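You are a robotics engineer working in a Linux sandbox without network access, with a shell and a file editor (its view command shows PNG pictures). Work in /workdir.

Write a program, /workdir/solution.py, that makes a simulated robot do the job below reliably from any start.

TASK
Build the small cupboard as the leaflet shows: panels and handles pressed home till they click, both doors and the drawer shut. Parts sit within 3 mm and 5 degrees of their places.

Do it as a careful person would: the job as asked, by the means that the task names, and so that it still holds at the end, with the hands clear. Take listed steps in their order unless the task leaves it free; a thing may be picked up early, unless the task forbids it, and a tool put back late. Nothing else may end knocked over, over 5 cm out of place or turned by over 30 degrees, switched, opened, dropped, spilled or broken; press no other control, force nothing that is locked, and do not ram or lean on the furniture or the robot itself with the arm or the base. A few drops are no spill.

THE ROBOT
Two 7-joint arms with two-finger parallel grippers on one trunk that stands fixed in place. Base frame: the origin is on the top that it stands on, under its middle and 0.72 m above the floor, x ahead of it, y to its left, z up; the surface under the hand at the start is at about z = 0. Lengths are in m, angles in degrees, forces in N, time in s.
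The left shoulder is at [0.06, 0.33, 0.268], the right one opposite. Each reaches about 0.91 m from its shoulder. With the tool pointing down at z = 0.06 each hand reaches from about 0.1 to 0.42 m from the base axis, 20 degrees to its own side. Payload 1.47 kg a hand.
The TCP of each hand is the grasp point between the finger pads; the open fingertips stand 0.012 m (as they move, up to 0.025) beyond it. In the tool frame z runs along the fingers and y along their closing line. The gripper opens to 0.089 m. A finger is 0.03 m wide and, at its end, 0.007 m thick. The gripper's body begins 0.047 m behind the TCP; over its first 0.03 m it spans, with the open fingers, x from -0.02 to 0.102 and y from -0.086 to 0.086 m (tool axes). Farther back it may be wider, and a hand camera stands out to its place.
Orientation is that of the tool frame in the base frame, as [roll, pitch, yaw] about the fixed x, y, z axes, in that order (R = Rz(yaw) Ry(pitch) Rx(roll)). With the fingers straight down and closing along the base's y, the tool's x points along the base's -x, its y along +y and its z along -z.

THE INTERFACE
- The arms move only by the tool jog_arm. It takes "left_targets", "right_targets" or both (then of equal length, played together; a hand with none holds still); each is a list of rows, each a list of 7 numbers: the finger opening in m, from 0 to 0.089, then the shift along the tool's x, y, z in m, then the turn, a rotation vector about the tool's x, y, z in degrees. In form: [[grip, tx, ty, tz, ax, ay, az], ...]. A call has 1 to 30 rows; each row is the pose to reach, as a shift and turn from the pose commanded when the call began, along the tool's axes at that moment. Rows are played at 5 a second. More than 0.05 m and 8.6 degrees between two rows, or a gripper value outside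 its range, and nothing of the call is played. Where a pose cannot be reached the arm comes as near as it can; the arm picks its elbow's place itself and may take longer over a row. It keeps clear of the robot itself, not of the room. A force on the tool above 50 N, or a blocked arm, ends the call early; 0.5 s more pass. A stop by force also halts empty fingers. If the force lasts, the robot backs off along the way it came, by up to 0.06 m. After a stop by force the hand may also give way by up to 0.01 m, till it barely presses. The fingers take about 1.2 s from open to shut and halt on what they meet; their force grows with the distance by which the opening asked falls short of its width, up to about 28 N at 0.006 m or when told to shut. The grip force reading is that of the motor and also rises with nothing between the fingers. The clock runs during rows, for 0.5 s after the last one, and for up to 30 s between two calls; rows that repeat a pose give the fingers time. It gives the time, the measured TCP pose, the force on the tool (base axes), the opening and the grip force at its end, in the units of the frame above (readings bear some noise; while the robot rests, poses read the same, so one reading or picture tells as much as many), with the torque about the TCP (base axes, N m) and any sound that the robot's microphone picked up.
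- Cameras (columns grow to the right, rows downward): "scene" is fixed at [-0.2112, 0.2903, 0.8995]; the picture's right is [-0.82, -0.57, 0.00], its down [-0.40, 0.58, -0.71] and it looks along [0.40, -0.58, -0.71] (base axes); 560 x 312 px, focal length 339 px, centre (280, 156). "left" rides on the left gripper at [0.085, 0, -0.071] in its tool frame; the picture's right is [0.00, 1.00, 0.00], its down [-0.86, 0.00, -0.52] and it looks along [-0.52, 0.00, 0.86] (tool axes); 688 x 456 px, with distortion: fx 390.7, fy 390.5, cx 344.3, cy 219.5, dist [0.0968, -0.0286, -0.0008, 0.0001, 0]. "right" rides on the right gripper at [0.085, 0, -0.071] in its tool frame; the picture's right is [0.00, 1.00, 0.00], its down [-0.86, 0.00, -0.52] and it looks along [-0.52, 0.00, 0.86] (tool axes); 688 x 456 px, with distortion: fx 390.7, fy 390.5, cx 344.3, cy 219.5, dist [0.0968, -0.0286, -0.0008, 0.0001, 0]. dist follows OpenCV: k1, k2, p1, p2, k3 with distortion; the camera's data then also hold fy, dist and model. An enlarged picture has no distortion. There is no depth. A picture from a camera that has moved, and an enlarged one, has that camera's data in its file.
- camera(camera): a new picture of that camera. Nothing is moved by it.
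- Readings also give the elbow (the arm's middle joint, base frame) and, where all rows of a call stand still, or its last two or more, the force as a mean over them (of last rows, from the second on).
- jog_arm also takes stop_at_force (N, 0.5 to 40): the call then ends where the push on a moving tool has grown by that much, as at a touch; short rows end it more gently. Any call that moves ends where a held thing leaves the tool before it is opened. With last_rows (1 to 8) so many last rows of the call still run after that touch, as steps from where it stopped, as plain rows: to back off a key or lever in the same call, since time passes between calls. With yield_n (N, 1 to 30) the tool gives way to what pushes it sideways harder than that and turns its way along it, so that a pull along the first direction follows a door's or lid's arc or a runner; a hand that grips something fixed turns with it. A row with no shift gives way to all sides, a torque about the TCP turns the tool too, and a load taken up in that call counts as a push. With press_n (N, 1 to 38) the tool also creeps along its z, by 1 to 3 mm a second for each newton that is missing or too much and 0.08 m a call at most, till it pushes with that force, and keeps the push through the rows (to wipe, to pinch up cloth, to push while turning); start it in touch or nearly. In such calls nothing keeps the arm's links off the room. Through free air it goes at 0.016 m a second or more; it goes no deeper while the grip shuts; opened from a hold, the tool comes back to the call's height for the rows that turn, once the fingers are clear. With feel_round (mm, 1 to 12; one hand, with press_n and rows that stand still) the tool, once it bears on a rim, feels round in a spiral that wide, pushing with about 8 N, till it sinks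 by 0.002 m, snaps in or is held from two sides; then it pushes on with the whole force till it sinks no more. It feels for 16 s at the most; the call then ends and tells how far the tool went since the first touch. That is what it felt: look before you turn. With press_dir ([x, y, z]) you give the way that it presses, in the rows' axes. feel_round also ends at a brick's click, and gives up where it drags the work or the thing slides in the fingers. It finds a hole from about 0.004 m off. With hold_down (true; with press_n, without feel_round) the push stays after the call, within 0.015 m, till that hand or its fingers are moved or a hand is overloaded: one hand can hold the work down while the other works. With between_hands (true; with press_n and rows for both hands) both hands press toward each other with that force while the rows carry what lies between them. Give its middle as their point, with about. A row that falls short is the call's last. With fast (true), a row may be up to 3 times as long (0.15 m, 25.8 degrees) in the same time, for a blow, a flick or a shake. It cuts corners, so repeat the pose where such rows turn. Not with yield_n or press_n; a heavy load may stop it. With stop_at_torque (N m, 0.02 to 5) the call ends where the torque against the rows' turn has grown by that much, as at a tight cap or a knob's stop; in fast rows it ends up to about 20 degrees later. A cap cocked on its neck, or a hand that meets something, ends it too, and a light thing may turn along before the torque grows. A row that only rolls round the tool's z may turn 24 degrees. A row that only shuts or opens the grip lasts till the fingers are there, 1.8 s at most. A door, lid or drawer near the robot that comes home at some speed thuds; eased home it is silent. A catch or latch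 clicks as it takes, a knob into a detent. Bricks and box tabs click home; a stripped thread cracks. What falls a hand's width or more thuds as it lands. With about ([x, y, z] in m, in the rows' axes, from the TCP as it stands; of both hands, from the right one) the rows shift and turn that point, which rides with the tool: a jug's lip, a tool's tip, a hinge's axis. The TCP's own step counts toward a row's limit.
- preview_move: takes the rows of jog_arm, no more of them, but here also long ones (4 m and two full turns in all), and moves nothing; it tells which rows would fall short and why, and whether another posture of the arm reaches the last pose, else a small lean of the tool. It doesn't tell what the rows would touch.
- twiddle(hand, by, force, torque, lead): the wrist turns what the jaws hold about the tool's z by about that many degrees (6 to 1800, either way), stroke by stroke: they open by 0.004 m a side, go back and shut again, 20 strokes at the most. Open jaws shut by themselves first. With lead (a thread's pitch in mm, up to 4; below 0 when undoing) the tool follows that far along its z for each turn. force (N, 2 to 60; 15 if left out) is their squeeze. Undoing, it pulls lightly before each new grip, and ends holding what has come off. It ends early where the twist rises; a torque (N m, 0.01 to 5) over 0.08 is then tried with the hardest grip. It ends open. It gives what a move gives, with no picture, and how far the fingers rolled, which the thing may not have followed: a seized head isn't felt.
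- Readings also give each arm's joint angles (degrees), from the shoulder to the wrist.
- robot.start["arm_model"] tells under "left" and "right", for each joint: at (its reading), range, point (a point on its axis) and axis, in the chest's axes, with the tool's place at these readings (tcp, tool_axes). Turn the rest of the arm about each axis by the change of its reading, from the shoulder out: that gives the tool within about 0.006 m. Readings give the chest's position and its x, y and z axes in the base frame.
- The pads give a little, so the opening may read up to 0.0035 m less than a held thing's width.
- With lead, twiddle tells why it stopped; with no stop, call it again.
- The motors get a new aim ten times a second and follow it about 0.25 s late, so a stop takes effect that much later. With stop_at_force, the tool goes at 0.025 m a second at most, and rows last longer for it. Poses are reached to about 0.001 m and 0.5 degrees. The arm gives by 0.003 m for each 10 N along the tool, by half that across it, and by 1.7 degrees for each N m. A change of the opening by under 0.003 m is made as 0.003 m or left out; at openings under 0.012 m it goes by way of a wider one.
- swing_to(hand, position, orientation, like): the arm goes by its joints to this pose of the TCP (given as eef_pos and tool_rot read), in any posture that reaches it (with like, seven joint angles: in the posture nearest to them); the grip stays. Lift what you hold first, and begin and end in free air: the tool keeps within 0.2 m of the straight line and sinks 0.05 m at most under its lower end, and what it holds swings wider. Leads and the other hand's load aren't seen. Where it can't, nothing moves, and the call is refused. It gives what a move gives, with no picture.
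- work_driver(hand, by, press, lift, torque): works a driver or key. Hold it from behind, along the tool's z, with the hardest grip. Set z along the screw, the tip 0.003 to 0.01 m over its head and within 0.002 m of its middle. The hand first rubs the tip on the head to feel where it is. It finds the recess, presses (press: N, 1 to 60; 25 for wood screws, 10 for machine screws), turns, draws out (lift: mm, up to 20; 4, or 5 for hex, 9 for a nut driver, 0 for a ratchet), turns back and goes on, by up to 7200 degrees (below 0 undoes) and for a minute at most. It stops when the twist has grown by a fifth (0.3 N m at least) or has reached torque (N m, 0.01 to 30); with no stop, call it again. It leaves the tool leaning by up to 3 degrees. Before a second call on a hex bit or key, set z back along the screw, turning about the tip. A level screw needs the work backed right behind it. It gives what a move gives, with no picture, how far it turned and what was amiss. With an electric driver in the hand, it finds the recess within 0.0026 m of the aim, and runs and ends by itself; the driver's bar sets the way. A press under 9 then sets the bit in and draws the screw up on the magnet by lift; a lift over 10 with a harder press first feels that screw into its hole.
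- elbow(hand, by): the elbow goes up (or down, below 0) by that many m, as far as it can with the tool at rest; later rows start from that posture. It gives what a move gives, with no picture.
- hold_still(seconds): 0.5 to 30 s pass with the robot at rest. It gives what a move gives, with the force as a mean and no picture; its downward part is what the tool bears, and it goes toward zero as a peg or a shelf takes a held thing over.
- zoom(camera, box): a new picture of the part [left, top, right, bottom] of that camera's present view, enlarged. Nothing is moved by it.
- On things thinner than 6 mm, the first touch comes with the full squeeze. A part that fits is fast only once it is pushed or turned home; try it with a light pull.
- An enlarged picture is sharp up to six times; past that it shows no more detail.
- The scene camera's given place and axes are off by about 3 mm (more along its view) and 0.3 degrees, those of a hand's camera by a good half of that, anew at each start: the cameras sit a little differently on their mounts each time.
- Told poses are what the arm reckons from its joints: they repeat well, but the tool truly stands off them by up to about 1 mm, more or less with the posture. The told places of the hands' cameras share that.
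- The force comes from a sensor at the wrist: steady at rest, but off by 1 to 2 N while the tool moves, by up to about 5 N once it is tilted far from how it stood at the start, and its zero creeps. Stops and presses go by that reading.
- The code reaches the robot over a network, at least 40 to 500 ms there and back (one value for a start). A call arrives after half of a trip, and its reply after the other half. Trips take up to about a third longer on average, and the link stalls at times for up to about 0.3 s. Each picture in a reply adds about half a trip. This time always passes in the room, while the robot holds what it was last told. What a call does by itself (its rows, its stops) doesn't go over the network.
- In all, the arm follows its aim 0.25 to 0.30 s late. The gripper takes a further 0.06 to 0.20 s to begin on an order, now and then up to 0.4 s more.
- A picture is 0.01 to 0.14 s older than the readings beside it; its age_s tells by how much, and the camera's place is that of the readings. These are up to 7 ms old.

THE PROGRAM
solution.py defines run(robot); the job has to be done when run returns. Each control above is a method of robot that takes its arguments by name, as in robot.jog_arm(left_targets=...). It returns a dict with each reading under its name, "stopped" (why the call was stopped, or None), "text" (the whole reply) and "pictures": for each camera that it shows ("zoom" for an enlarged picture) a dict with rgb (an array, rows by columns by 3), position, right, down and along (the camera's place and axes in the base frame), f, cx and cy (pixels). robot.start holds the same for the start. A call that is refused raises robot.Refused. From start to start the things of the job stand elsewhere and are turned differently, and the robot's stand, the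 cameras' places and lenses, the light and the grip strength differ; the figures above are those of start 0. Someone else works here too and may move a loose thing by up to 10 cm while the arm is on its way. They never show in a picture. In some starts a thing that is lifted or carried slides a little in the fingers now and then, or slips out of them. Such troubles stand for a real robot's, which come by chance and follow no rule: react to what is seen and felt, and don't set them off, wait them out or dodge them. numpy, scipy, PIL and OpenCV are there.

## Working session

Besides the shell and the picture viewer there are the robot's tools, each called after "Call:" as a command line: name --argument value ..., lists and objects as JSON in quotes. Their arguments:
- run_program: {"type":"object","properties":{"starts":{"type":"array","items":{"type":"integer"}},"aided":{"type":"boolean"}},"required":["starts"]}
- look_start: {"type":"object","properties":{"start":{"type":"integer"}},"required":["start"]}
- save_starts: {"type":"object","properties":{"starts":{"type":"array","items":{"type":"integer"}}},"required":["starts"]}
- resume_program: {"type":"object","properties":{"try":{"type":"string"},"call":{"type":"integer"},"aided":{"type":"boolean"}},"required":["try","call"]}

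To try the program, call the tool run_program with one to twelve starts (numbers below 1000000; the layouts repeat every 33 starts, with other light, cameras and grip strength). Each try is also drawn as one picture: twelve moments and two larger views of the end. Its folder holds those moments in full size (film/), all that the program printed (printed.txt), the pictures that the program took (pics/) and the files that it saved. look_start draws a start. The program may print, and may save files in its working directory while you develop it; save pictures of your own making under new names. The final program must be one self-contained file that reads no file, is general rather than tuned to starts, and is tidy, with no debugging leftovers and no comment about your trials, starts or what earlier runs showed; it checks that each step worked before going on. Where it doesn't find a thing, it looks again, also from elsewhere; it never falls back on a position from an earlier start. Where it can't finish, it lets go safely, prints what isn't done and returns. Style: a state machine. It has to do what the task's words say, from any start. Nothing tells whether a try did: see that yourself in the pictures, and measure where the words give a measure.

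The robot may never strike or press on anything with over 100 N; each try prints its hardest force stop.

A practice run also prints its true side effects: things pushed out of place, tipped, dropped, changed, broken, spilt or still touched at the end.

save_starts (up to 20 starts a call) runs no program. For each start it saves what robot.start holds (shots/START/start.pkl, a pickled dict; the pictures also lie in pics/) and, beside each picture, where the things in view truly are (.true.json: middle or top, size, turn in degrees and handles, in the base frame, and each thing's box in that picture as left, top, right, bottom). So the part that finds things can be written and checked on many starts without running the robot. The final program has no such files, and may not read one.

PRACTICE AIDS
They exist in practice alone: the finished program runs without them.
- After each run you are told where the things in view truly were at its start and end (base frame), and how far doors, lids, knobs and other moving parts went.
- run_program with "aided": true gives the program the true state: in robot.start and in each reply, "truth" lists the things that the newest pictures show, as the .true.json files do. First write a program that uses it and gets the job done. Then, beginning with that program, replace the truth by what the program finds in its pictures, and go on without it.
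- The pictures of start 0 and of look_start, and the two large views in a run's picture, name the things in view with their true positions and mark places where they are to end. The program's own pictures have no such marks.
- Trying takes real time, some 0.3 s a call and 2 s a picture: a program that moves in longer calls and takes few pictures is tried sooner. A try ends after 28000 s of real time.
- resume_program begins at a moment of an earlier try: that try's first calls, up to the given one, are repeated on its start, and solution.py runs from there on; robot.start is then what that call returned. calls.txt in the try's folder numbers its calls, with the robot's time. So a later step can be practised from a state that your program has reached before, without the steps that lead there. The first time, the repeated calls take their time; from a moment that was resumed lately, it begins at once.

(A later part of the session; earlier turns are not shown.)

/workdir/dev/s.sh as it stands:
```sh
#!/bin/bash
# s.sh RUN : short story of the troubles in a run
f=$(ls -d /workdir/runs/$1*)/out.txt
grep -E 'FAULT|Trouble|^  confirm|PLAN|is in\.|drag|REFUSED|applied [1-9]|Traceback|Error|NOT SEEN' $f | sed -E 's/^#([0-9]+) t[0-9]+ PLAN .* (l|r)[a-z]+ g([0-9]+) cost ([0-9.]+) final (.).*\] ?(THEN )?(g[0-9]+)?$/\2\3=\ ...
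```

Call:
run_program --starts '[250,253,254,255,256,257,258,259,260,261,262,263]' --aided true

```text
start 250: the program ran to its end; ended at 1121 s after 553 calls; force stops 0; side effects: none; picture: runs/034_start250/film.png
truly, at the start (base frame, m): small cupboard plinth middle [0.202, -0.194, 0.014], turned -68.0 degrees; left small pink door middle [0.242, 0.172, 0.065], turned -70.0 degrees; right small pink door middle [0.284, 0.055, 0.065], turned -70.0 degrees; small drawer middle [0.472, -0.598, 0.027], turned -10.0 degrees; tall back panel middle [0.366, 0.15, 0.066], turned -70.0 degrees; tall side panel middle [0.294, 0.19, 0.066], turned -160.0 degrees; tall side panel middle [0.335, 0.073, 0.066], turned -160.0 degrees; door handle middle [0.582, -0.44, 0.009], turned -152.0 degrees; door handle middle [0.497, -0.716, 0.009], turned 22.0 degrees; small cupboard shelf middle [0.194, -0.435, 0.015], turned -79.0 degrees; low back panel middle [0.211, 0.095, 0.044], turned -70.0 degrees; low side panel middle [0.138, 0.134, 0.044], turned -160.0 degrees; low side panel middle [0.18, 0.018, 0.044], turned -160.0 degrees; small cupboard top middle [0.416, -0.306, 0.016], turned -112.0 degrees; carrying handle middle [0.262, -0.635, 0.008], turned 138.0 degrees; packing insert middle [0.263, 0.113, 0.014], turned -70.0 degrees
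truly, at the end (base frame, m): small cupboard plinth middle [0.334, -0.144, 0.014], turned -68.0 degrees; left small pink door middle [0.268, -0.124, 0.071], turned -67.0 degrees; right small pink door middle [0.301, -0.204, 0.071], turned -68.0 degrees; small drawer middle [0.319, -0.149, 0.17], turned -68.0 degrees; tall back panel middle [0.382, -0.124, 0.072], turned -67.0 degrees; tall side panel middle [0.365, -0.219, 0.072], turned -68.0 degrees; tall side panel middle [0.302, -0.068, 0.072], turned 113.0 degrees; door handle middle [0.268, -0.143, 0.112], turned -67.0 degrees; door handle middle [0.288, -0.191, 0.112], turned -68.0 degrees; small cupboard shelf middle [0.334, -0.144, 0.137], turned -68.0 degrees; low side panel middle [0.302, -0.068, 0.171], turned 113.0 degrees; small cupboard top middle [0.334, -0.144, 0.214], turned -68.0 degrees; carrying handle middle [0.334, -0.144, 0.243], turned -68.0 degrees
in 14 troubles 0 The cupboard is built. calls 553 clock 1121 real 1938 cpu 87 views 54

start 253: the program ran to its end; ended at 975 s after 477 calls; force stops 0; side effects: none; picture: runs/034_start253/film.png
truly, at the start (base frame, m): small cupboard plinth middle [0.449, 0.076, 0.014], turned 91.0 degrees; left small pink door middle [0.289, 0.434, 0.065], turned -65.0 degrees; right small pink door middle [0.341, 0.321, 0.065], turned -65.0 degrees; small drawer middle [0.536, -0.379, 0.027], turned -127.0 degrees; tall back panel middle [0.415, 0.423, 0.066], turned -65.0 degrees; tall side panel middle [0.339, 0.457, 0.066], turned -155.0 degrees; tall side panel middle [0.391, 0.344, 0.066], turned -155.0 degrees; door handle middle [0.186, -0.43, 0.009], turned -24.0 degrees; door handle middle [0.373, -0.496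, 0.009], turned -108.0 degrees; small cupboard shelf middle [0.241, -0.043, 0.015], turned -98.0 degrees; low back panel middle [0.265, 0.355, 0.044], turned -65.0 degrees; low side panel middle [0.189, 0.388, 0.044], turned -155.0 degrees; low side panel middle [0.241, 0.275, 0.044], turned -155.0 degrees; small cupboard top middle [0.413, -0.141, 0.016], turned 102.0 degrees; carrying handle middle [0.27, -0.353, 0.008], turned 168.0 degrees; small cupboard leaflet middle [0.664, 0.013, 0.133], turned -91.0 degrees
truly, at the end (base frame, m): small cupboard plinth middle [0.473, 0.066, 0.014], turned 97.0 degrees; left small pink door middle [0.5, 0.042, 0.075], turned 91.0 degrees; right small pink door middle [0.564, 0.121, 0.055], turned 106.0 degrees; small drawer middle [0.536, -0.379, 0.027], turned -127.0 degrees; tall back panel middle [0.421, 0.06, 0.072], turned -83.0 degrees; tall side panel middle [0.463, 0.147, 0.072], turned 97.0 degrees; tall side panel middle [0.483, -0.015, 0.072], turned -83.0 degrees; door handle middle [0.507, 0.064, 0.114], turned 91.0 degrees; small cupboard shelf middle [0.241, -0.043, 0.015], turned -98.0 degrees; low back panel middle [0.265, 0.355, 0.044], turned -65.0 degrees; low side panel middle [0.189, 0.388, 0.044], turned -155.0 degrees; low side panel middle [0.241, 0.275, 0.044], turned -155.0 degrees; small cupboard top middle [0.413, -0.141, 0.016], turned 102.0 degrees; carrying handle middle [0.27, -0.353, 0.008], turned 168.0 degrees; folded green t-shirt middle [0.317, 0.744, 0.034], turned -89.0 degrees; folded green t-shirt middle [0.321, 0.748, 0.014], turned -91.0 degrees
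in 6 troubles 4 TypeError: 'NoneType' object is not subscriptable calls 475 clock 974 real 1718 cpu 134 views 81

start 254: the program ran to its end; ended at 1035 s after 603 calls; force stops 0; side effects: none; picture: runs/034_start254/film.png
truly, at the start (base frame, m): small cupboard plinth middle [0.372, -0.29, 0.014], turned 57.0 degrees; left small pink door middle [0.247, 0.076, 0.065], turned -90.0 degrees; right small pink door middle [0.246, -0.048, 0.065], turned -90.0 degrees; small drawer middle [0.46, -0.756, 0.027], turned -150.0 degrees; tall back panel middle [0.357, 0.013, 0.066], turned -90.0 degrees; tall side panel middle [0.302, 0.076, 0.066], turned 180.0 degrees; tall side panel middle [0.301, -0.048, 0.066], turned 180.0 degrees; door handle middle [0.623, -0.6, 0.009], turned 76.0 degrees; door handle middle [0.059, -0.722, 0.009], turned 89.0 degrees; small cupboard shelf middle [0.067, -0.55, 0.015], turned -95.0 degrees; low back panel middle [0.192, 0.015, 0.044], turned -90.0 degrees; low side panel middle [0.137, 0.077, 0.044], turned 180.0 degrees; low side panel middle [0.136, -0.047, 0.044], turned 180.0 degrees; small cupboard top middle [0.427, -0.519, 0.016], turned -92.0 degrees; carrying handle middle [0.263, -0.758, 0.008], turned 104.0 degrees; packing insert middle [0.247, 0.014, 0.014], turned -90.0 degrees
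truly, at the end (base frame, m): small cupboard plinth middle [0.361, -0.294, 0.014], turned 57.0 degrees; left small pink door middle [0.382, -0.359, 0.071], turned 57.0 degrees; right small pink door middle [0.429, -0.287, 0.071], turned 57.0 degrees; small drawer middle [0.373, -0.303, 0.17], turned 57.0 degrees; tall back panel middle [0.318, -0.265, 0.072], turned -123.0 degrees; tall side panel middle [0.406, -0.225, 0.072], turned 57.0 degrees; tall side panel middle [0.316, -0.362, 0.072], turned 57.0 degrees; door handle middle [0.397, -0.348, 0.112], turned 57.0 degrees; door handle middle [0.426, -0.305, 0.112], turned 57.0 degrees; small cupboard shelf middle [0.361, -0.294, 0.137], turned 57.0 degrees; low back panel middle [0.318, -0.265, 0.171], turned -123.0 degrees; small cupboard top middle [0.361, -0.294, 0.214], turned 57.0 degrees; carrying handle middle [0.361, -0.294, 0.243], turned 57.0 degrees
in 14 troubles 0 The cupboard is built. calls 603 clock 1035 real 1864 cpu 72 views 51

start 255: the program ran to its end; ended at 1554 s after 688 calls; force stops 0; side effects: none; picture: runs/034_start255/film.png
truly, at the start (base frame, m): small cupboard plinth middle [0.169, 0.01, 0.014], turned 18.0 degrees; left small pink door middle [0.328, 0.372, 0.065], turned -65.0 degrees; right small pink door middle [0.379, 0.26, 0.065], turned -65.0 degrees; small drawer middle [0.574, -0.391, 0.027], turned -101.0 degrees; tall back panel middle [0.454, 0.362, 0.066], turned -65.0 degrees; tall side panel middle [0.378, 0.395, 0.066], turned -155.0 degrees; tall side panel middle [0.429, 0.282, 0.066], turned -155.0 degrees; door handle middle [0.336, -0.378, 0.009], turned -7.0 degrees; small cupboard shelf middle [0.25, -0.241, 0.015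], turned -86.0 degrees; low back panel middle [0.304, 0.293, 0.044], turned -65.0 degrees; low side panel middle [0.279, 0.214, 0.044], turned -155.0 degrees; small cupboard top middle [0.436, -0.113, 0.016], turned -132.0 degrees; carrying handle middle [0.272, -0.461, 0.008], turned 89.0 degrees; packing insert middle [0.354, 0.316, 0.014], turned -65.0 degrees; small cupboard leaflet middle [0.667, -0.022, 0.133], turned -92.0 degrees
truly, at the end (base frame, m): small cupboard plinth middle [0.17, 0.013, 0.014], turned 18.0 degrees; left small pink door middle [0.145, -0.05, 0.071], turned 18.0 degrees; right small pink door middle [0.227, -0.024, 0.071], turned 17.0 degrees; small drawer middle [0.574, -0.391, 0.027], turned -101.0 degrees; tall back panel middle [0.154, 0.063, 0.072], turned 18.0 degrees; tall side panel middle [0.248, 0.038, 0.072], turned -163.0 degrees; tall side panel middle [0.092, -0.012, 0.072], turned -162.0 degrees; door handle middle [0.164, -0.052, 0.112], turned 18.0 degrees; door handle middle [0.213, -0.036, 0.112], turned 17.0 degrees; small cupboard shelf middle [0.217, -0.213, 0.015], turned 28.0 degrees; low back panel middle [0.304, 0.293, 0.044], turned -65.0 degrees; low side panel middle [0.228, 0.327, 0.044], turned -155.0 degrees; low side panel middle [0.28, 0.214, 0.044], turned -155.0 degrees; small cupboard top middle [0.436, -0.113, 0.016], turned -132.0 degrees; carrying handle middle [0.272, -0.461, 0.008], turned 89.0 degrees
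in 7 troubles 12 Not done: shelf, low back, low side, low side, top, carrying handle, drawer calls 688 clock 1554 real 2476 cpu 245 views 112

start 256: the program ran to its end; ended at 1006 s after 568 calls; force stops 0; side effects: none; picture: runs/034_start256/film.png
truly, at the start (base frame, m): small cupboard plinth middle [0.411, 0.093, 0.014], turned -161.0 degrees; left small pink door middle [0.377, 0.475, 0.065], turned -111.0 degrees; right small pink door middle [0.331, 0.36, 0.065], turned -111.0 degrees; small drawer middle [0.513, -0.318, 0.027], turned 172.0 degrees; tall back panel middle [0.456, 0.377, 0.066], turned -111.0 degrees; tall side panel middle [0.428, 0.455, 0.066], turned 159.0 degrees; tall side panel middle [0.382, 0.34, 0.066], turned 159.0 degrees; door handle middle [0.259, -0.432, 0.009], turned -8.0 degrees; door handle middle [0.23, -0.331, 0.009], turned 179.0 degrees; small cupboard shelf middle [0.273, -0.11, 0.015], turned -93.0 degrees; low back panel middle [0.303, 0.438, 0.044], turned -111.0 degrees; low side panel middle [0.274, 0.516, 0.044], turned 159.0 degrees; low side panel middle [0.229, 0.4, 0.044], turned 159.0 degrees; small cupboard top middle [0.45, -0.1, 0.016], turned 171.0 degrees; carrying handle middle [0.139, -0.137, 0.008], turned 77.0 degrees; small cupboard leaflet middle [0.662, 0.057, 0.133], turned -90.0 degrees
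truly, at the end (base frame, m): small cupboard plinth middle [0.407, 0.094, 0.014], turned -160.0 degrees; left small pink door middle [0.429, 0.159, 0.071], turned -160.0 degrees; right small pink door middle [0.348, 0.13, 0.071], turned -160.0 degrees; small drawer middle [0.401, 0.109, 0.17], turned -160.0 degrees; tall back panel middle [0.424, 0.046, 0.072], turned -160.0 degrees; tall side panel middle [0.329, 0.067, 0.072], turned 20.0 degrees; tall side panel middle [0.484, 0.122, 0.072], turned 20.0 degrees; door handle middle [0.362, 0.143, 0.112], turned -160.0 degrees; door handle middle [0.411, 0.16, 0.112], turned -160.0 degrees; small cupboard shelf middle [0.407, 0.094, 0.137], turned -160.0 degrees; low back panel middle [0.424, 0.046, 0.171], turned -160.0 degrees; small cupboard top middle [0.407, 0.094, 0.214], turned -160.0 degrees; carrying handle middle [0.407, 0.094, 0.243], turned 20.0 degrees
in 14 troubles 0 The cupboard is built. calls 566 clock 1006 real 1743 cpu 72 views 50

start 257: the program ran to its end; ended at 1140 s after 582 calls; force stops 0; side effects: none; picture: runs/034_start257/film.png
truly, at the start (base frame, m): small cupboard plinth middle [0.211, -0.001, 0.014], turned -153.0 degrees; left small pink door middle [0.297, 0.368, 0.065], turned -76.0 degrees; right small pink door middle [0.326, 0.248, 0.065], turned -76.0 degrees; small drawer middle [0.489, -0.304, 0.027], turned 80.0 degrees; tall back panel middle [0.418, 0.334, 0.066], turned -76.0 degrees; tall side panel middle [0.35, 0.381, 0.066], turned -166.0 degrees; tall side panel middle [0.379, 0.261, 0.066], turned -166.0 degrees; door handle middle [0.173, -0.222, 0.009], turned -53.0 degrees; door handle middle [0.283, -0.392, 0.009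], turned 149.0 degrees; small cupboard shelf middle [0.297, -0.233, 0.015], turned -95.0 degrees; low back panel middle [0.258, 0.295, 0.044], turned -76.0 degrees; low side panel middle [0.19, 0.342, 0.044], turned -166.0 degrees; low side panel middle [0.219, 0.222, 0.044], turned -166.0 degrees; small cupboard top middle [0.453, -0.074, 0.016], turned -89.0 degrees; carrying handle middle [0.142, -0.418, 0.008], turned 9.0 degrees; small cupboard leaflet middle [0.663, 0.069, 0.133], turned -88.0 degrees
truly, at the end (base frame, m): small cupboard plinth middle [0.21, -0.005, 0.014], turned -151.0 degrees; left small pink door middle [0.222, 0.062, 0.071], turned -152.0 degrees; right small pink door middle [0.147, 0.021, 0.071], turned -151.0 degrees; small drawer middle [0.202, 0.008, 0.17], turned -152.0 degrees; tall back panel middle [0.235, -0.051, 0.072], turned -151.0 degrees; tall side panel middle [0.138, -0.044, 0.072], turned -151.0 degrees; tall side panel middle [0.282, 0.034, 0.072], turned -151.0 degrees; door handle middle [0.204, 0.061, 0.112], turned -152.0 degrees; door handle middle [0.158, 0.036, 0.112], turned -151.0 degrees; small cupboard shelf middle [0.21, -0.005, 0.137], turned -151.0 degrees; low back panel middle [0.235, -0.051, 0.171], turned -151.0 degrees; low side panel middle [0.282, 0.034, 0.171], turned -151.0 degrees; small cupboard top middle [0.21, -0.005, 0.214], turned -151.0 degrees; carrying handle middle [0.21, -0.005, 0.243], turned -151.0 degrees
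in 14 troubles 0 The cupboard is built. calls 582 clock 1140 real 1949 cpu 70 views 51

start 258: the program ran to its end; ended at 939 s after 550 calls; force stops 0; side effects: none; picture: runs/034_start258/film.png
truly, at the start (base frame, m): small cupboard plinth middle [0.303, -0.306, 0.014], turned 83.0 degrees; left small pink door middle [0.221, 0.016, 0.065], turned -85.0 degrees; right small pink door middle [0.231, -0.107, 0.065], turned -85.0 degrees; small drawer middle [0.442, -0.658, 0.027], turned -125.0 degrees; tall back panel middle [0.336, -0.037, 0.066], turned -85.0 degrees; tall side panel middle [0.276, 0.021, 0.066], turned -175.0 degrees; tall side panel middle [0.286, -0.103, 0.066], turned -175.0 degrees; door handle middle [0.261, -0.804, 0.009], turned -29.0 degrees; door handle middle [0.193, -0.771, 0.009], turned 113.0 degrees; small cupboard shelf middle [0.214, -0.549, 0.015], turned 172.0 degrees; low back panel middle [0.171, -0.05, 0.044], turned -85.0 degrees; low side panel middle [0.111, 0.007, 0.044], turned -175.0 degrees; low side panel middle [0.121, -0.116, 0.044], turned -175.0 degrees; small cupboard top middle [0.469, -0.378, 0.016], turned -82.0 degrees; carrying handle middle [0.101, -0.713, 0.008], turned 57.0 degrees; packing insert middle [0.226, -0.046, 0.014], turned -85.0 degrees
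truly, at the end (base frame, m): small cupboard plinth middle [0.295, -0.304, 0.014], turned 86.0 degrees; left small pink door middle [0.344, -0.351, 0.071], turned 86.0 degrees; right small pink door middle [0.351, -0.265, 0.071], turned 85.0 degrees; small drawer middle [0.31, -0.306, 0.17], turned 86.0 degrees; tall back panel middle [0.243, -0.301, 0.072], turned -94.0 degrees; tall side panel middle [0.301, -0.223, 0.072], turned 85.0 degrees; tall side panel middle [0.289, -0.386, 0.072], turned 86.0 degrees; door handle middle [0.357, -0.283, 0.112], turned 85.0 degrees; door handle middle [0.353, -0.335, 0.112], turned 86.0 degrees; small cupboard shelf middle [0.295, -0.304, 0.137], turned 86.0 degrees; low back panel middle [0.243, -0.301, 0.171], turned -94.0 degrees; low side panel middle [0.301, -0.223, 0.171], turned 85.0 degrees; small cupboard top middle [0.295, -0.304, 0.214], turned 86.0 degrees; carrying handle middle [0.295, -0.304, 0.243], turned -94.0 degrees
in 14 troubles 0 The cupboard is built. calls 550 clock 939 real 1647 cpu 70 views 50

start 259: the program ran to its end; ended at 1135 s after 576 calls; force stops 0; side effects: none; picture: runs/034_start259/film.png
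truly, at the start (base frame, m): small cupboard plinth middle [0.382, -0.036, 0.014], turned 8.0 degrees; left small pink door middle [0.299, 0.277, 0.065], turned -95.0 degrees; right small pink door middle [0.289, 0.154, 0.065], turned -95.0 degrees; small drawer middle [0.426, -0.479, 0.027], turned 87.0 degrees; tall back panel middle [0.404, 0.206, 0.066], turned -95.0 degrees; tall side panel middle [0.354, 0.273, 0.066], turned 175.0 degrees; tall side panel middle [0.343, 0.149, 0.066], turned 175.0 degrees; door handle middle [0.22, -0.067, 0.009], turned -167.0 degrees; door handle middle [0.141, -0.407, 0.009], turned 134.0 degrees; small cupboard shelf middle [0.216, -0.21, 0.015], turned 15.0 degrees; low back panel middle [0.239, 0.22, 0.044], turned -95.0 degrees; low side panel middle [0.19, 0.286, 0.044], turned 175.0 degrees; low side panel middle [0.179, 0.163, 0.044], turned 175.0 degrees; small cupboard top middle [0.419, -0.263, 0.016], turned -94.0 degrees; carrying handle middle [0.275, -0.387, 0.008], turned 101.0 degrees; packing insert middle [0.294, 0.215, 0.014], turned -95.0 degrees
truly, at the end (base frame, m): small cupboard plinth middle [0.383, -0.034, 0.014], turned 11.0 degrees; left small pink door middle [0.351, -0.094, 0.071], turned 11.0 degrees; right small pink door middle [0.435, -0.078, 0.071], turned 11.0 degrees; small drawer middle [0.386, -0.049, 0.17], turned 11.0 degrees; tall back panel middle [0.373, 0.017, 0.072], turned -169.0 degrees; tall side panel middle [0.464, -0.018, 0.072], turned -169.0 degrees; tall side panel middle [0.303, -0.05, 0.072], turned -169.0 degrees; door handle middle [0.369, -0.098, 0.112], turned 11.0 degrees; door handle middle [0.42, -0.088, 0.112], turned 11.0 degrees; small cupboard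 shelf middle [0.383, -0.034, 0.137], turned 11.0 degrees; low back panel middle [0.373, 0.017, 0.171], turned -169.0 degrees; low side panel middle [0.464, -0.018, 0.171], turned 10.0 degrees; small cupboard top middle [0.383, -0.034, 0.214], turned 11.0 degrees; carrying handle middle [0.383, -0.034, 0.243], turned -169.0 degrees
in 14 troubles 1 The cupboard is built. calls 576 clock 1135 real 1970 cpu 83 views 58

start 260: the program ran to its end; ended at 1402 s after 651 calls; force stops 0; side effects: none; picture: runs/034_start260/film.png
truly, at the start (base frame, m): small cupboard plinth middle [0.284, -0.307, 0.014], turned 34.0 degrees; left small pink door middle [0.202, 0.054, 0.065], turned -86.0 degrees; right small pink door middle [0.212, -0.07, 0.065], turned -86.0 degrees; small drawer middle [0.524, -0.713, 0.027], turned 168.0 degrees; tall back panel middle [0.316, 0.0, 0.066], turned -86.0 degrees; tall side panel middle [0.257, 0.058, 0.066], turned -176.0 degrees; tall side panel middle [0.266, -0.066, 0.066], turned -176.0 degrees; door handle middle [0.108, -0.716, 0.009], turned -31.0 degrees; door handle middle [0.197, -0.592, 0.009], turned 60.0 degrees; small cupboard shelf middle [0.033, -0.579, 0.015], turned 95.0 degrees; low back panel middle [0.152, -0.012, 0.044], turned -86.0 degrees; low side panel middle [0.092, 0.045, 0.044], turned -176.0 degrees; low side panel middle [0.102, -0.078, 0.044], turned -176.0 degrees; small cupboard top middle [0.343, -0.52, 0.016], turned -87.0 degrees; carrying handle middle [0.251, -0.762, 0.008], turned -76.0 degrees; packing insert middle [0.207, -0.008, 0.014], turned -86.0 degrees
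truly, at the end (base frame, m): small cupboard plinth middle [0.332, -0.285, 0.014], turned 32.0 degrees; left small pink door middle [0.324, -0.352, 0.071], turned 32.0 degrees; right small pink door middle [0.396, -0.307, 0.071], turned 32.0 degrees; small drawer middle [0.341, -0.298, 0.17], turned 32.0 degrees; tall back panel middle [0.304, -0.241, 0.072], turned -148.0 degrees; tall side panel middle [0.262, -0.329, 0.072], turned 32.0 degrees; door handle middle [0.386, -0.322, 0.112], turned 32.0 degrees; door handle middle [0.342, -0.35, 0.112], turned 32.0 degrees; small cupboard shelf middle [0.332, -0.285, 0.137], turned 32.0 degrees; low back panel middle [0.304, -0.241, 0.171], turned -148.0 degrees; low side panel middle [0.262, -0.328, 0.171], turned 32.0 degrees; small cupboard top middle [0.332, -0.285, 0.214], turned 32.0 degrees; carrying handle middle [0.332, -0.285, 0.243], turned 32.0 degrees
in 14 troubles 1 The cupboard is built. calls 651 clock 1402 real 2422 cpu 80 views 52

start 261: the program ran to its end; ended at 1055 s after 591 calls; force stops 0; side effects: none; picture: runs/034_start261/film.png
truly, at the start (base frame, m): small cupboard plinth middle [0.203, 0.089, 0.014], turned -146.0 degrees; left small pink door middle [0.307, 0.425, 0.065], turned -95.0 degrees; right small pink door middle [0.296, 0.302, 0.065], turned -95.0 degrees; small drawer middle [0.592, -0.266, 0.027], turned -66.0 degrees; tall back panel middle [0.411, 0.354, 0.066], turned -95.0 degrees; tall side panel middle [0.361, 0.421, 0.066], turned 175.0 degrees; tall side panel middle [0.351, 0.297, 0.066], turned 175.0 degrees; door handle middle [0.245, -0.319, 0.009], turned -143.0 degrees; door handle middle [0.092, -0.131, 0.009],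 turned 14.0 degrees; small cupboard shelf middle [0.263, -0.125, 0.015], turned -90.0 degrees; low back panel middle [0.247, 0.368, 0.044], turned -95.0 degrees; low side panel middle [0.197, 0.434, 0.044], turned 175.0 degrees; low side panel middle [0.187, 0.311, 0.044], turned 175.0 degrees; small cupboard top middle [0.434, 0.107, 0.016], turned 166.0 degrees; carrying handle middle [0.357, -0.31, 0.008], turned 84.0 degrees; packing insert middle [0.302, 0.363, 0.014], turned -95.0 degrees
truly, at the end (base frame, m): small cupboard plinth middle [0.2, 0.044, 0.014], turned -147.0 degrees; left small pink door middle [0.207, 0.112, 0.071], turned -147.0 degrees; right small pink door middle [0.135, 0.065, 0.071], turned -146.0 degrees; small drawer middle [0.193, 0.058, 0.17], turned -147.0 degrees; tall back panel middle [0.229, 0.0, 0.072], turned 33.0 degrees; tall side panel middle [0.132, -0.002, 0.072], turned 33.0 degrees; tall side panel middle [0.269, 0.089, 0.072], turned -147.0 degrees; door handle middle [0.145, 0.08, 0.112], turned -146.0 degrees; door handle middle [0.188, 0.109, 0.112], turned -146.0 degrees; small cupboard shelf middle [0.2, 0.044, 0.137], turned -147.0 degrees; low back panel middle [0.229, 0.0, 0.171], turned 33.0 degrees; low side panel middle [0.132, -0.002, 0.171], turned 33.0 degrees; small cupboard top middle [0.2, 0.044, 0.214], turned -147.0 degrees; carrying handle middle [0.2, 0.044, 0.243], turned -147.0 degrees
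in 14 troubles 0 The cupboard is built. calls 590 clock 1055 real 1824 cpu 76 views 54

start 262: the program ran to its end; ended at 1443 s after 683 calls; force stops 0; side effects: none; picture: runs/034_start262/film.png
truly, at the start (base frame, m): small cupboard plinth middle [0.327, 0.155, 0.014], turned -3.0 degrees; left small pink door middle [0.324, 0.461, 0.065], turned -92.0 degrees; right small pink door middle [0.319, 0.338, 0.065], turned -92.0 degrees; small drawer middle [0.455, -0.261, 0.027], turned -161.0 degrees; tall back panel middle [0.431, 0.395, 0.066], turned -92.0 degrees; tall side panel middle [0.379, 0.459, 0.066], turned 178.0 degrees; tall side panel middle [0.374, 0.335, 0.066], turned 178.0 degrees; door handle middle [0.078, -0.076, 0.009], turned 54.0 degrees; small cupboard shelf middle [0.263, -0.025, 0.015], turned -90.0 degrees; low back panel middle [0.266, 0.402, 0.044], turned -92.0 degrees; low side panel middle [0.214, 0.466, 0.044], turned 178.0 degrees; low side panel middle [0.209, 0.342, 0.044], turned 178.0 degrees; small cupboard top middle [0.45, -0.044, 0.016], turned -85.0 degrees; carrying handle middle [0.112, -0.187, 0.008], turned -84.0 degrees; packing insert middle [0.321, 0.4, 0.014], turned -92.0 degrees; small cupboard leaflet middle [0.661, 0.08, 0.133], turned -91.0 degrees
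truly, at the end (base frame, m): small cupboard plinth middle [0.322, 0.158, 0.014], turned -4.0 degrees; left small pink door middle [0.275, 0.109, 0.071], turned -4.0 degrees; right small pink door middle [0.36, 0.102, 0.071], turned -5.0 degrees; small drawer middle [0.319, 0.143, 0.17], turned -5.0 degrees; tall back panel middle [0.326, 0.21, 0.072], turned 176.0 degrees; tall side panel middle [0.403, 0.151, 0.072], turned -4.0 degrees; tall side panel middle [0.24, 0.164, 0.072], turned -5.0 degrees; door handle middle [0.342, 0.096, 0.112], turned -5.0 degrees; door handle middle [0.291, 0.1, 0.112], turned -4.0 degrees; small cupboard shelf middle [0.322, 0.158, 0.137], turned -4.0 degrees; low back panel middle [0.326, 0.21, 0.171], turned -5.0 degrees; low side panel middle [0.403, 0.151, 0.171], turned 176.0 degrees; small cupboard top middle [0.322, 0.158, 0.214], turned -5.0 degrees; carrying handle middle [0.322, 0.158, 0.243], turned 175.0 degrees
in 14 troubles 2 The cupboard is built. calls 681 clock 1443 real 2473 cpu 109 views 70

start 263: the program ran to its end; ended at 1053 s after 565 calls; force stops 0; side effects: none; picture: runs/034_start263/film.png
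truly, at the start (base frame, m): small cupboard plinth middle [0.208, 0.094, 0.014], turned 76.0 degrees; left small pink door middle [0.356, 0.436, 0.065], turned -92.0 degrees; right small pink door middle [0.353, 0.312, 0.065], turned -92.0 degrees; small drawer middle [0.597, -0.288, 0.027], turned -161.0 degrees; tall back panel middle [0.464, 0.371, 0.066], turned -92.0 degrees; tall side panel middle [0.411, 0.434, 0.066], turned 178.0 degrees; tall side panel middle [0.407, 0.311, 0.066], turned 178.0 degrees; door handle middle [0.383, -0.389, 0.009], turned -94.0 degrees; door handle middle [0.311, -0.199, 0.009], turned 88.0 degrees; small cupboard shelf middle [0.145, -0.162, 0.015], turned -169.0 degrees; low back panel middle [0.299, 0.376, 0.044], turned -92.0 degrees; low side panel middle [0.246, 0.44, 0.044], turned 178.0 degrees; low side panel middle [0.243, 0.316, 0.044], turned 178.0 degrees; small cupboard top middle [0.406, -0.055, 0.016], turned 97.0 degrees; carrying handle middle [0.304, -0.285, 0.008], turned 12.0 degrees; small cupboard leaflet middle [0.613, 0.068, 0.133], turned -88.0 degrees
truly, at the end (base frame, m): small cupboard plinth middle [0.207, 0.093, 0.014], turned 77.0 degrees; left small pink door middle [0.249, 0.04, 0.071], turned 77.0 degrees; right small pink door middle [0.268, 0.123, 0.071], turned 77.0 degrees; small drawer middle [0.223, 0.09, 0.17], turned 77.0 degrees; tall back panel middle [0.157, 0.105, 0.072], turned 77.0 degrees; tall side panel middle [0.189, 0.014, 0.072], turned -103.0 degrees; door handle middle [0.272, 0.105, 0.112], turned 77.0 degrees; door handle middle [0.26, 0.054, 0.112], turned 77.0 degrees; small cupboard shelf middle [0.207, 0.093, 0.137], turned 77.0 degrees; low back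 panel middle [0.157, 0.105, 0.171], turned 77.0 degrees; low side panel middle [0.189, 0.014, 0.171], turned 77.0 degrees; small cupboard top middle [0.207, 0.093, 0.214], turned 77.0 degrees; carrying handle middle [0.207, 0.093, 0.243], turned -103.0 degrees
in 14 troubles 0 The cupboard is built. calls 565 clock 1052 real 1782 cpu 76 views 54
```

```bash
cd /workdir; for s in 253 255 259 260 262; do echo "== $s"; dev/s.sh 034_start$s; done; tail -30 runs/034_start253/out.txt
```

```text
== 253
l3F [tall back, tall side, tall side, left door] l0F slid 3.2 [right door, door handle] r5F  REFUSED swing_to it found no way there; nothing moved [ 43 5 -13 100 49 24 -75,  38 -21 -25 127 99 -22 -106, 'run', 'bring', 'bring', 'travel', '<genexpr>'] slid 1.8 !door handle slipped out. @True(500,53,102 t0) err [1.2 0.4] 0.0 r0F  REFUSED swing_to it found no way there; nothing moved [ 35 -109 -1 146 -21 127 -112, -23 -79 -2 139 -15 110 -73, 'run', 'realign', 'look_across', 'travel', '<genexpr>'] ?0.52 !door handle does not go into its seat. l28> ?0.42 !cupboard is not where it was. @False(305,753,0 t0) err [ 66.3 -704.1] 1.3 !cupboard is not to be found. Traceback (most recent call last): TypeError: 'NoneType' object is not subscriptable 
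== 255
l3F slid 5.4 [tall back, tall side, tall side, left door, right door, door handle] r5F slid 2.4 [door handle] l3F !shelf slipped out. @True(189,-191,30 t180) err [ 1.1 -0.1] -0.0 tilt 180/180 #311 t618 NOPLAN here 0 drag54.3[-0.1 0.3 0.6] drag54.4[-0.9 1.9 2.6] !shelf lay where no hand could take it. @True(195,-202,30 t180) err [1.2 0.9] -0.1 tilt 180/180 #348 t704 NOPLAN here 0 drag54.5[-0.2 0.6 0.9] drag54.1[-0.4 0.6 0.9] !shelf lay where no hand could take it. @True(192,-184,30 t180) err [0.7 1.3] 0.1 tilt 180/180 #384 t791 NOPLAN here 0 drag54.4[0. 0.6 0.5] drag54.6[-0.7 1.9 2.9] !shelf lay where no hand could take it. @True(202,-203,30 t180) err [0.9 1.7] -0.1 tilt 180/180 #421 t877 NOPLAN here 0 drag54.4[0. 0.7 0.8] drag54.4[ 1. -0.5 2.5] !shelf lay where no hand could take it. @True(195,-190,30 t180) err [1.1 1.2] 0.3 tilt 180/180 #457 t967 NOPLAN here 0 drag54.3[-0.2 0.4 0.8] drag54.5[-1.2 1.9 3.5] !shelf lay where no hand could take it. @True(207,-211,30 t180) err [0.9 1. ] 0.2 tilt 180/180 #494 t1062 NOPLAN here 0 drag54.4[-0.3 0.5 0.3] drag54.4[ 0.6 -0.7 2.8] !shelf lay where no hand could take it. @True(197,-194,30 t180) err [-1. -1.4] 0.4 tilt 180/180 #531 t1156 NOPLAN here 0 drag54.4[-0.3 0.4 0.3] drag54.2[-0.5 1.8 2.7] !shelf lay where no hand could take it. @True(201,-203,30 t180) err [1.4 1.4] -0.5 tilt 180/180 #568 t1246 NOPLAN here 0 drag54.4[-0.1 0.7 0.5] drag54.4[ 0.2 -0.9 2.3] !shelf lay where no hand could take it. @True(200,-177,30 t180) err [-0.8 -0.9] -0.3 tilt 180/180 #604 t1342 NOPLAN here 0 drag54.6[-0.4 0.1 0.4] drag54.4[-1.6 2.1 3.6] !shelf lay where no hand could take it. @True(212,-199,30 t180) err [0.8 0.8] -0.3 tilt 180/180 #640 t1433 NOPLAN here 0 drag54.5[-0.1 0.2 0.2] drag54.4[ 0.5 -0.6 1.6] !shelf lay where no hand could take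 it. @True(208,-195,30 t180) err [0.9 1.5] -0.3 tilt 180/180 #676 t1518 NOPLAN here 0 drag54.5[-0.2 0.8 0.2] drag54.5[-0.5 1.7 2.4] !shelf lay where no hand could take it. 
== 259
r0F slid 6.2 [tall back, tall side, tall side] r0F slid 3.7 [left door] r0F slid 22.9 [right door, door handle, door handle] l3F !shelf slipped out. @True(375,-36,128 t0) err [0. 1.4] -0.2 l0F [shelf, low back, low side, low side, top] r15> r3F [carrying handle, drawer] 
== 260
r3> l3F [tall back] l0> r0F [tall side, tall side, left door, right door, door handle, door handle, shelf, low back, low side, low side] r3F !fingers missed the top. r0F [top] r12> r0F [carrying handle, drawer] 
== 262
l0F [tall back, tall side, tall side, left door, right door, door handle, door handle, shelf, low back, low side] l1F l3F slid 5.1 [low side, top] l15>  REFUSED swing_to it found no way there; nothing moved [ 8 0 66 104 -40 128 -112,  5 35 89 117 -38 68 -151, 'run', 'lay_over', 'put_down', 'travel', '<genexpr>']  REFUSED swing_to it found no way there; nothing moved [ 68 31 0 93 -46 143 53,  8 0 66 104 -41 128 -112, 'run', 'lay_over', 'put_down', 'travel', '<genexpr>', carrying handle] l3F !drawer slipped out. @True(441,-239,0 t0) err [2.5 0.9] 0.2 l0F !drawer slipped out. @True(414,-184,0 t0) err [1.2 2.7] 0.1 r3F [drawer] 
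  v71 seek cupboard 474.1 66.9 0.0 y97.0 t0.0 q0.22
  v77 cand 0.45 cupboa 305,752,175 | 0.30 cupboa 473,67,97 | 0.18 cupboa 334,741,-94
  v80 pinpoint cupboard [-0.3 -1.3  0. ] [ 0.   0.  13.3] q-0.10
  v80 seek cupboard False q0.00
Traceback (most recent call last):
  File "solution.py", line 2520, in run
    try: _run(Spy(robot))
         ~~~~^^^^^^^^^^^^
  File "solution.py", line 2421, in run
    Builder(robot).run()
    ~~~~~~~~~~~~~~~~~~^^
  File "solution.py", line 2116, in run
    state = state()
  File "solution.py", line 2201, in search
    self.find(thing)
    ~~~~~~~~~^^^^^^^
  File "solution.py", line 1652, in find
    if any(merit > 0.4 and self.confirm(thing, pose, bulky) for merit, pose in guesses):
       ~~~^^^^^^^^^^^^^^^^^^^^^^^^^^^^^^^^^^^^^^^^^^^^^^^^^^^^^^^^^^^^^^^^^^^^^^^^^^^^^
  File "solution.py", line 1652, in <genexpr>
    if any(merit > 0.4 and self.confirm(thing, pose, bulky) for merit, pose in guesses):
                           ~~~~~~~~~~~~^^^^^^^^^^^^^^^^^^^^
  File "solution.py", line 2492, in confirm
    r=_confirm(s,thing,*a); print('  confirm',thing.kind.name,r,show(thing.pose),thing.pocket is not None,against_truth(s,thing,thing.pose)); return r
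                                                                ~~~~^^^^^^^^^^^^
  File "solution.py", line 2428, in show
    def show(T): return '%.1f %.1f %.1f y%.1f t%.1f'%(*(T[:3,3]*1000),yaw_of(T),tilt_of(T))
                                                        ~^^^^^^
TypeError: 'NoneType' object is not subscriptable
END calls 475 clock 974 real 1718 cpu 134 views 81
```

```bash
cd /workdir && awk '/right door is in/{f=1} f' runs/034_start253/out.txt | head -120 | cut -c1-200
```

```text
The right door is in.
  v27 l observe cupboard [ 0.2 -0.1  0. ] [ 0.   0.  -0.2] q0.85 err [ 0.7 -0.7] -0.6 
  v27 check cupboard [ 0.2 -0.2 -0.1] [ 0.   0.  -0.2] q0.90
  v27 check cupboard [ 0.1 -0.3  0.2] [0.  0.  0.2] q0.81
   truth: cup [0.7 0.7] -0.6 | left pink [-43.9 -52.5  71. ] y-1 t0 | right pin [ 43.2 -53.5  71. ] y-1 t0
#185 t363 PLAN door handle right g5 cost 0.3 final True q [-27   3   0 151   0  24  80] -> [ 40  27   0  96   0  56 -50]
  v28 r observe cupboard [0.2 0.6 0. ] [0. 0. 0.] q0.87 err [ 0.9 -0.1] -0.6 
#193 t382 PLAN door handle right g5 cost 0.1 final True q [-27   3   0 151   0  24  80] -> [ 41  26   0  96   0  56 -50]
  v29 r observe door handle [ 1.5 -0.1  0. ] [ 0.   0.  -0.6] q0.98 err [-1.1 -0.4] 0.1 
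   #207 r sound z159.9 F[ 0.  -0.5 -0.2] w16.4  
   #208 r sound z153.3 F[-0.1 -0.6  0.3] w16.4 row 7: F 
      sounded -0.6 applied 0.0
   #211 r fit_clip z156.9 F[ 0.1 -0.9 -0.2] w16.4  
   #212 r fit_clip z157.1 F[ 0.  -0.7 -0.2] w16.4  
   #213 r fit_clip z139.5 F[ 0.1 -1.  -0.2] w16.4  
   #214 r fit_clip z137.0 F[ 0.  -1.1  0.3] w16.4  
   #215 r fit_clip z137.0 F[-0.2 -1.3  0.2] w16.4 row 4: F 
   #216 r press z136.6 F[-0.6 -2.4  5.6] w16.4  
   #217 r press z136.5 F[-1.3 -2.  12.6] w16.4  
   #218 r press z136.3 F[-1.4 -1.4 18.7] w16.4  
   #219 r press z135.9 F[-1.  -1.6 24.7] w16.4  
   #220 r press z134.9 F[-0.7 -1.6 30.9] w16.7  snap
   #221 r press z134.9 F[1.4 0.2 1.5] w16.7  
The door handle is in.
  v30 r observe cupboard [0.1 0.2 0. ] [0.  0.  0.1] q0.79 err [1. 0.] -0.5 
  v30 check cupboard [-0.6  0.   0.1] [ 0.   0.  -0.3] q0.79
  v30 check cupboard [ 0.2 -0.3 -0.4] [0.  0.  0.1] q0.88
   truth: cup [-0.1  1. ] -0.5 | door hand [-27.1 -60.1 112. ] y-1 t0
#226 t442 PLAN door handle right g5 cost 2.6 final True q [  61  -48  -75  171  111  -51 -104] -> [ 44  33   0  85   0  60 -46]
  v31 r observe door handle [ 0.4 -0.7  0. ] [0.  0.  0.3] q0.99 err [0.7 1.1] 0.1 
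   REFUSED swing_to it found no way there; nothing moved [ 43   5 -13 100  49  24 -75] [  38  -21  -25  127   99  -22 -106] ['run', 'bring', 'bring', 'travel', '<genexpr>']
   #243 r sound z159.2 F[ 0.2 -0.6 -0.2] w16.4  
   #244 r sound z155.3 F[ 0.4 -0.2  0.7] w16.4 row 6: F 
      sounded 1.8 applied 1.8
   #247 r fit_clip z158.5 F[ 0.  -0.4 -0.6] w16.4  
   #248 r fit_clip z158.8 F[ 0.  -0.1 -0.4] w16.4  
   #249 r fit_clip z143.9 F[ 0.1 -0.2  0.4] w16.4 row 10: F 
   #250 r fit_clip z158.2 F[-0.2 -0.4 -0.6] w16.4  
   #251 r fit_clip z159.3 F[ 0.  -0.3 -0.3] w16.4  
   #252 r fit_clip z143.6 F[ 0.1 -0.3 -0.1] w16.4 row 10: F 
   #253 r fit_clip z158.8 F[ 0.  -0.2 -0.3] w16.4  
   #254 r fit_clip z155.7 F[-0.3 -0.4  0.1] w16.4 row 4: F 
   #255 r fit_clip z158.5 F[ 0.1 -0.2 -0.4] w16.4  
   #256 r fit_clip z155.6 F[ 0.  -0.2  0.3] w16.4 row 4: F 
   #257 r fit_clip z158.6 F[-0.1 -0.2 -0.3] w16.4  
   #258 r fit_clip z158.9 F[ 0.  -0.3 -0.3] w16.4  
   #259 r fit_clip z155.6 F[ 0.  -0.3  0. ] w16.4 row 4: F 
  v32 l observe door handle [ 0.9 -0.2 -2.4] [ 0.  -0.7  0. ] q1.00 err [1.4 0.1] 0.5 tilt 7/7 
   #277 r travel z275.0 F[ 0.1 -0.9 -0.2] w0.0 stopped: the held thing left the tool; the commanded pose is now the m thud
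Trouble: the door handle slipped out of the fingers.
  v35 pinpoint door handle [  94.6   74.2 -114.1] [-40.9   1.3 -28.6] q0.53
  v35 seek door handle 500.0 52.9 103.0 y91.5 t0.6 q0.94
  v38 pinpoint door handle [ 0.1 -0.2 -0.7] [-0.8 -0.3 -0.4] q0.98
  v38 seek door handle 500.2 53.0 102.3 y91.0 t0.4 q0.98
  v38 lying door handle 568.9 67.1 18.0 y-99.1 t90.0 q-0.16
  confirm door handle True 500.2 53.0 102.3 y91.0 t0.4 False err [1.2 0.4] 0.0
  v39 r observe cupboard [-0.5  0.3  0. ] [ 0.   0.  -0.1] q0.84 err [0.5 0.4] -0.7 
  v39 check cupboard [ 0.1 -0.1 -0.2] [0.  0.  0.1] q0.87
  v39 check cupboard [-0.2 -0.2  0. ] [0.  0.  0.2] q0.69
   truth: cup [-0.4  0.5] -0.7 | door hand [-27.1 -60.1 112. ] y-1 t0
#295 t585 PLAN door handle right g0 cost 0.3 final True q [ 41  26   0  96   0  56 130] -> [ 44  33   0  86   0  60 133]
  v40 r observe door handle [-0.1  0.2  0. ] [-0.  -0.   0.3] q0.99 err [1.1 0.6] 0.3 
   #305 r sound z160.1 F[ 0.7 -2.1 -0.5] w16.4  
   #306 r sound z149.8 F[ 0.6 -1.8 -0.5] w16.4  
      sounded -4.0 applied 0.0
   #309 r fit_clip z157.2 F[-0.7  1.3 -0.7] w16.4  
   #310 r fit_clip z157.3 F[-0.6  1.5 -0.9] w16.4  
   #311 r fit_clip z139.8 F[ 0.1  0.5 -0.9] w16.4  
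   #312 r fit_clip z142.0 F[-0.1 -1.9  4.7] w16.4  
   #313 r fit_clip z141.3 F[-0.3 -0.6  0.4] w16.4 row 4: F 
   #314 r fit_clip z139.7 F[-0.2  0.7 -1.2] w16.4  
   #315 r fit_clip z141.0 F[-0.5 -1.6  5.1] w16.4  
   #316 r fit_clip z140.9 F[-0.2 -0.3  0.5] w16.4 row 4: F 
   #317 r fit_clip z139.9 F[-0.6  1.5 -0.9] w16.4  
   #318 r fit_clip z140.9 F[ 0.3 -1.1  3.6] w16.4  
   #319 r fit_clip z140.7 F[-0.2 -0.7  0. ] w16.4 row 4: F 
   #320 r fit_clip z139.0 F[ 0.  -0.1 -1. ] w16.4  
   REFUSED swing_to it found no way there; nothing moved [  35 -109   -1  146  -21  127 -112] [-23 -79  -2 139 -15 110 -73] ['run', 'realign', 'look_across', 'travel', '<genexpr>']
  v41 l observe door handle [0.  0.2 1.8] [0. 1. 0.] q1.00 err [0.9 0.7] 0.3 tilt 9/9 
  v42 r observe cupboard [-4.8 -7.6  0. ] [ 0.   0.  -9.3] q0.52 err [-30.1  12.6] -21.0 NOT SEEN
  v43 r observe cupboard [ 26.1 -25.4   0. ] [0.  0.  8.7] q0.68 err [ 3.1 -1. ] -3.0 
   #343 r sound z159.9 F[ 0.3 -0.5 -1. ] w16.4  
   #344 r sound z149.7 F[ 0.2 -0.4 -1. ] w16.4  
      sounded -4.1 applied 0.0
   #347 r fit_clip z157.5 F[ 0.  -0.3 -1.1] w16.4  
   #348 r fit_clip z140.1 F[ 0.  -0.3 -1.2] w16.4  
   #349 r fit_clip z141.0 F[-0.3 -1.2  3.8] w16.4  
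   #350 r fit_clip z140.2 F[-0.8 -0.7  7.5] w16.4  
   #351 r fit_clip z139.8 F[ 0.3  0.  -1. ] w16.4  
   #352 r fit_clip z140.6 F[-0.1 -0.8  3.1] w16.4  
   #353 r fit_clip z140.4 F[-0.1 -0.3  0.2] w16.4 row 4: F 
   #354 r fit_clip z139.1 F[ 0.  -0.1 -1.2] w16.4  
   #355 r fit_clip z140.5 F[-0.3 -0.8  4. ] w16.4  
   #356 r fit_clip z140.1 F[-0.4 -0.5  0.1] w16.7 row 4: F 
   #357 r fit_clip z139.1 F[-0.1 -0.3 -1.2] w16.7  
Trouble: the door handle does not go into its seat.
   #361 r put_down z148.1 F[-0.5  1.2 -1.1] w16.7  
   #362 r put_down z141.1 F[ 0.   0.3 -0.1] w16.4 row 7: F 
#364 t716 PLAN cupboard left g28 cost 0.2 final False q [ 20   1   0 136   0  42  30] -> [ 17   9   0 125   0  44   7]
  v44 l observe cupboard [-48.3  11.6   0. ] [  0.    0.  -14.9] q0.42 err [-11.7   3.6] -11.9 NOT SEEN
Trouble: the cupboard is not where it was.
  v47 pinpoint cupboard [-36.8   3.9   0. ] [ 0.  0. -3.] q0.19
  v47 seek cupboard 474.5 67.6 0.0 y-83.0 t0.0 q0.23
  v50 pinpoint cupboard [-37.2   3.9   0. ] [ 0.  0. -3.] q0.22
  v50 seek cupboard 474.1 66.9 0.0 y97.1 t0.0 q0.22
  v56 cand 0.45 cupboa 305,752,175 | 0.30 cupboa 473,67,97 | 0.22 cupboa 334,742,-95
  v59 pinpoint cupboard [-0.4 -1.4  0. ] [ 0.   0.  13.3] q-0.10
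  v59 seek cupboard False q0.00
  confirm cupboard False 305.5 753.1 0.0 y-171.7 t0.0 False err [  66.3 -704.1] 1.3
  v65 cand 0.34 cupboa 473,67,97 | 0.31 cupboa 304,776,-174 | 0.25 cupboa 298,771,-133
Trouble: the cupboard is not to be found.
  v68 pinpoint cupboard [-37.    5.3   0. ] [ 0.  0. -3.] q0.34
  v68 seek cupboard 472.7 66.9 0.0 y97.1 t0.0 q0.34
  v71 pinpoint cupboard [-37.2   3.9   0. ] [ 0.   0.  -3.1] q0.22
  v71 seek cupboard 474.1 66.9 0.0 y97.0 t0.0 q0.22
  v77 cand 0.45 cupboa 305,752,175 | 0.30 cupboa 473,67,97 | 0.18 cupboa 334,741,-94
  v80 pinpoint cupboard [-0.3 -1.3  0. ] [ 0.   0.  13.3] q-0.10
  v80 seek cupboard False q0.00
Traceback (most recent call last):
  File "solution.py", line 2520, in run
```

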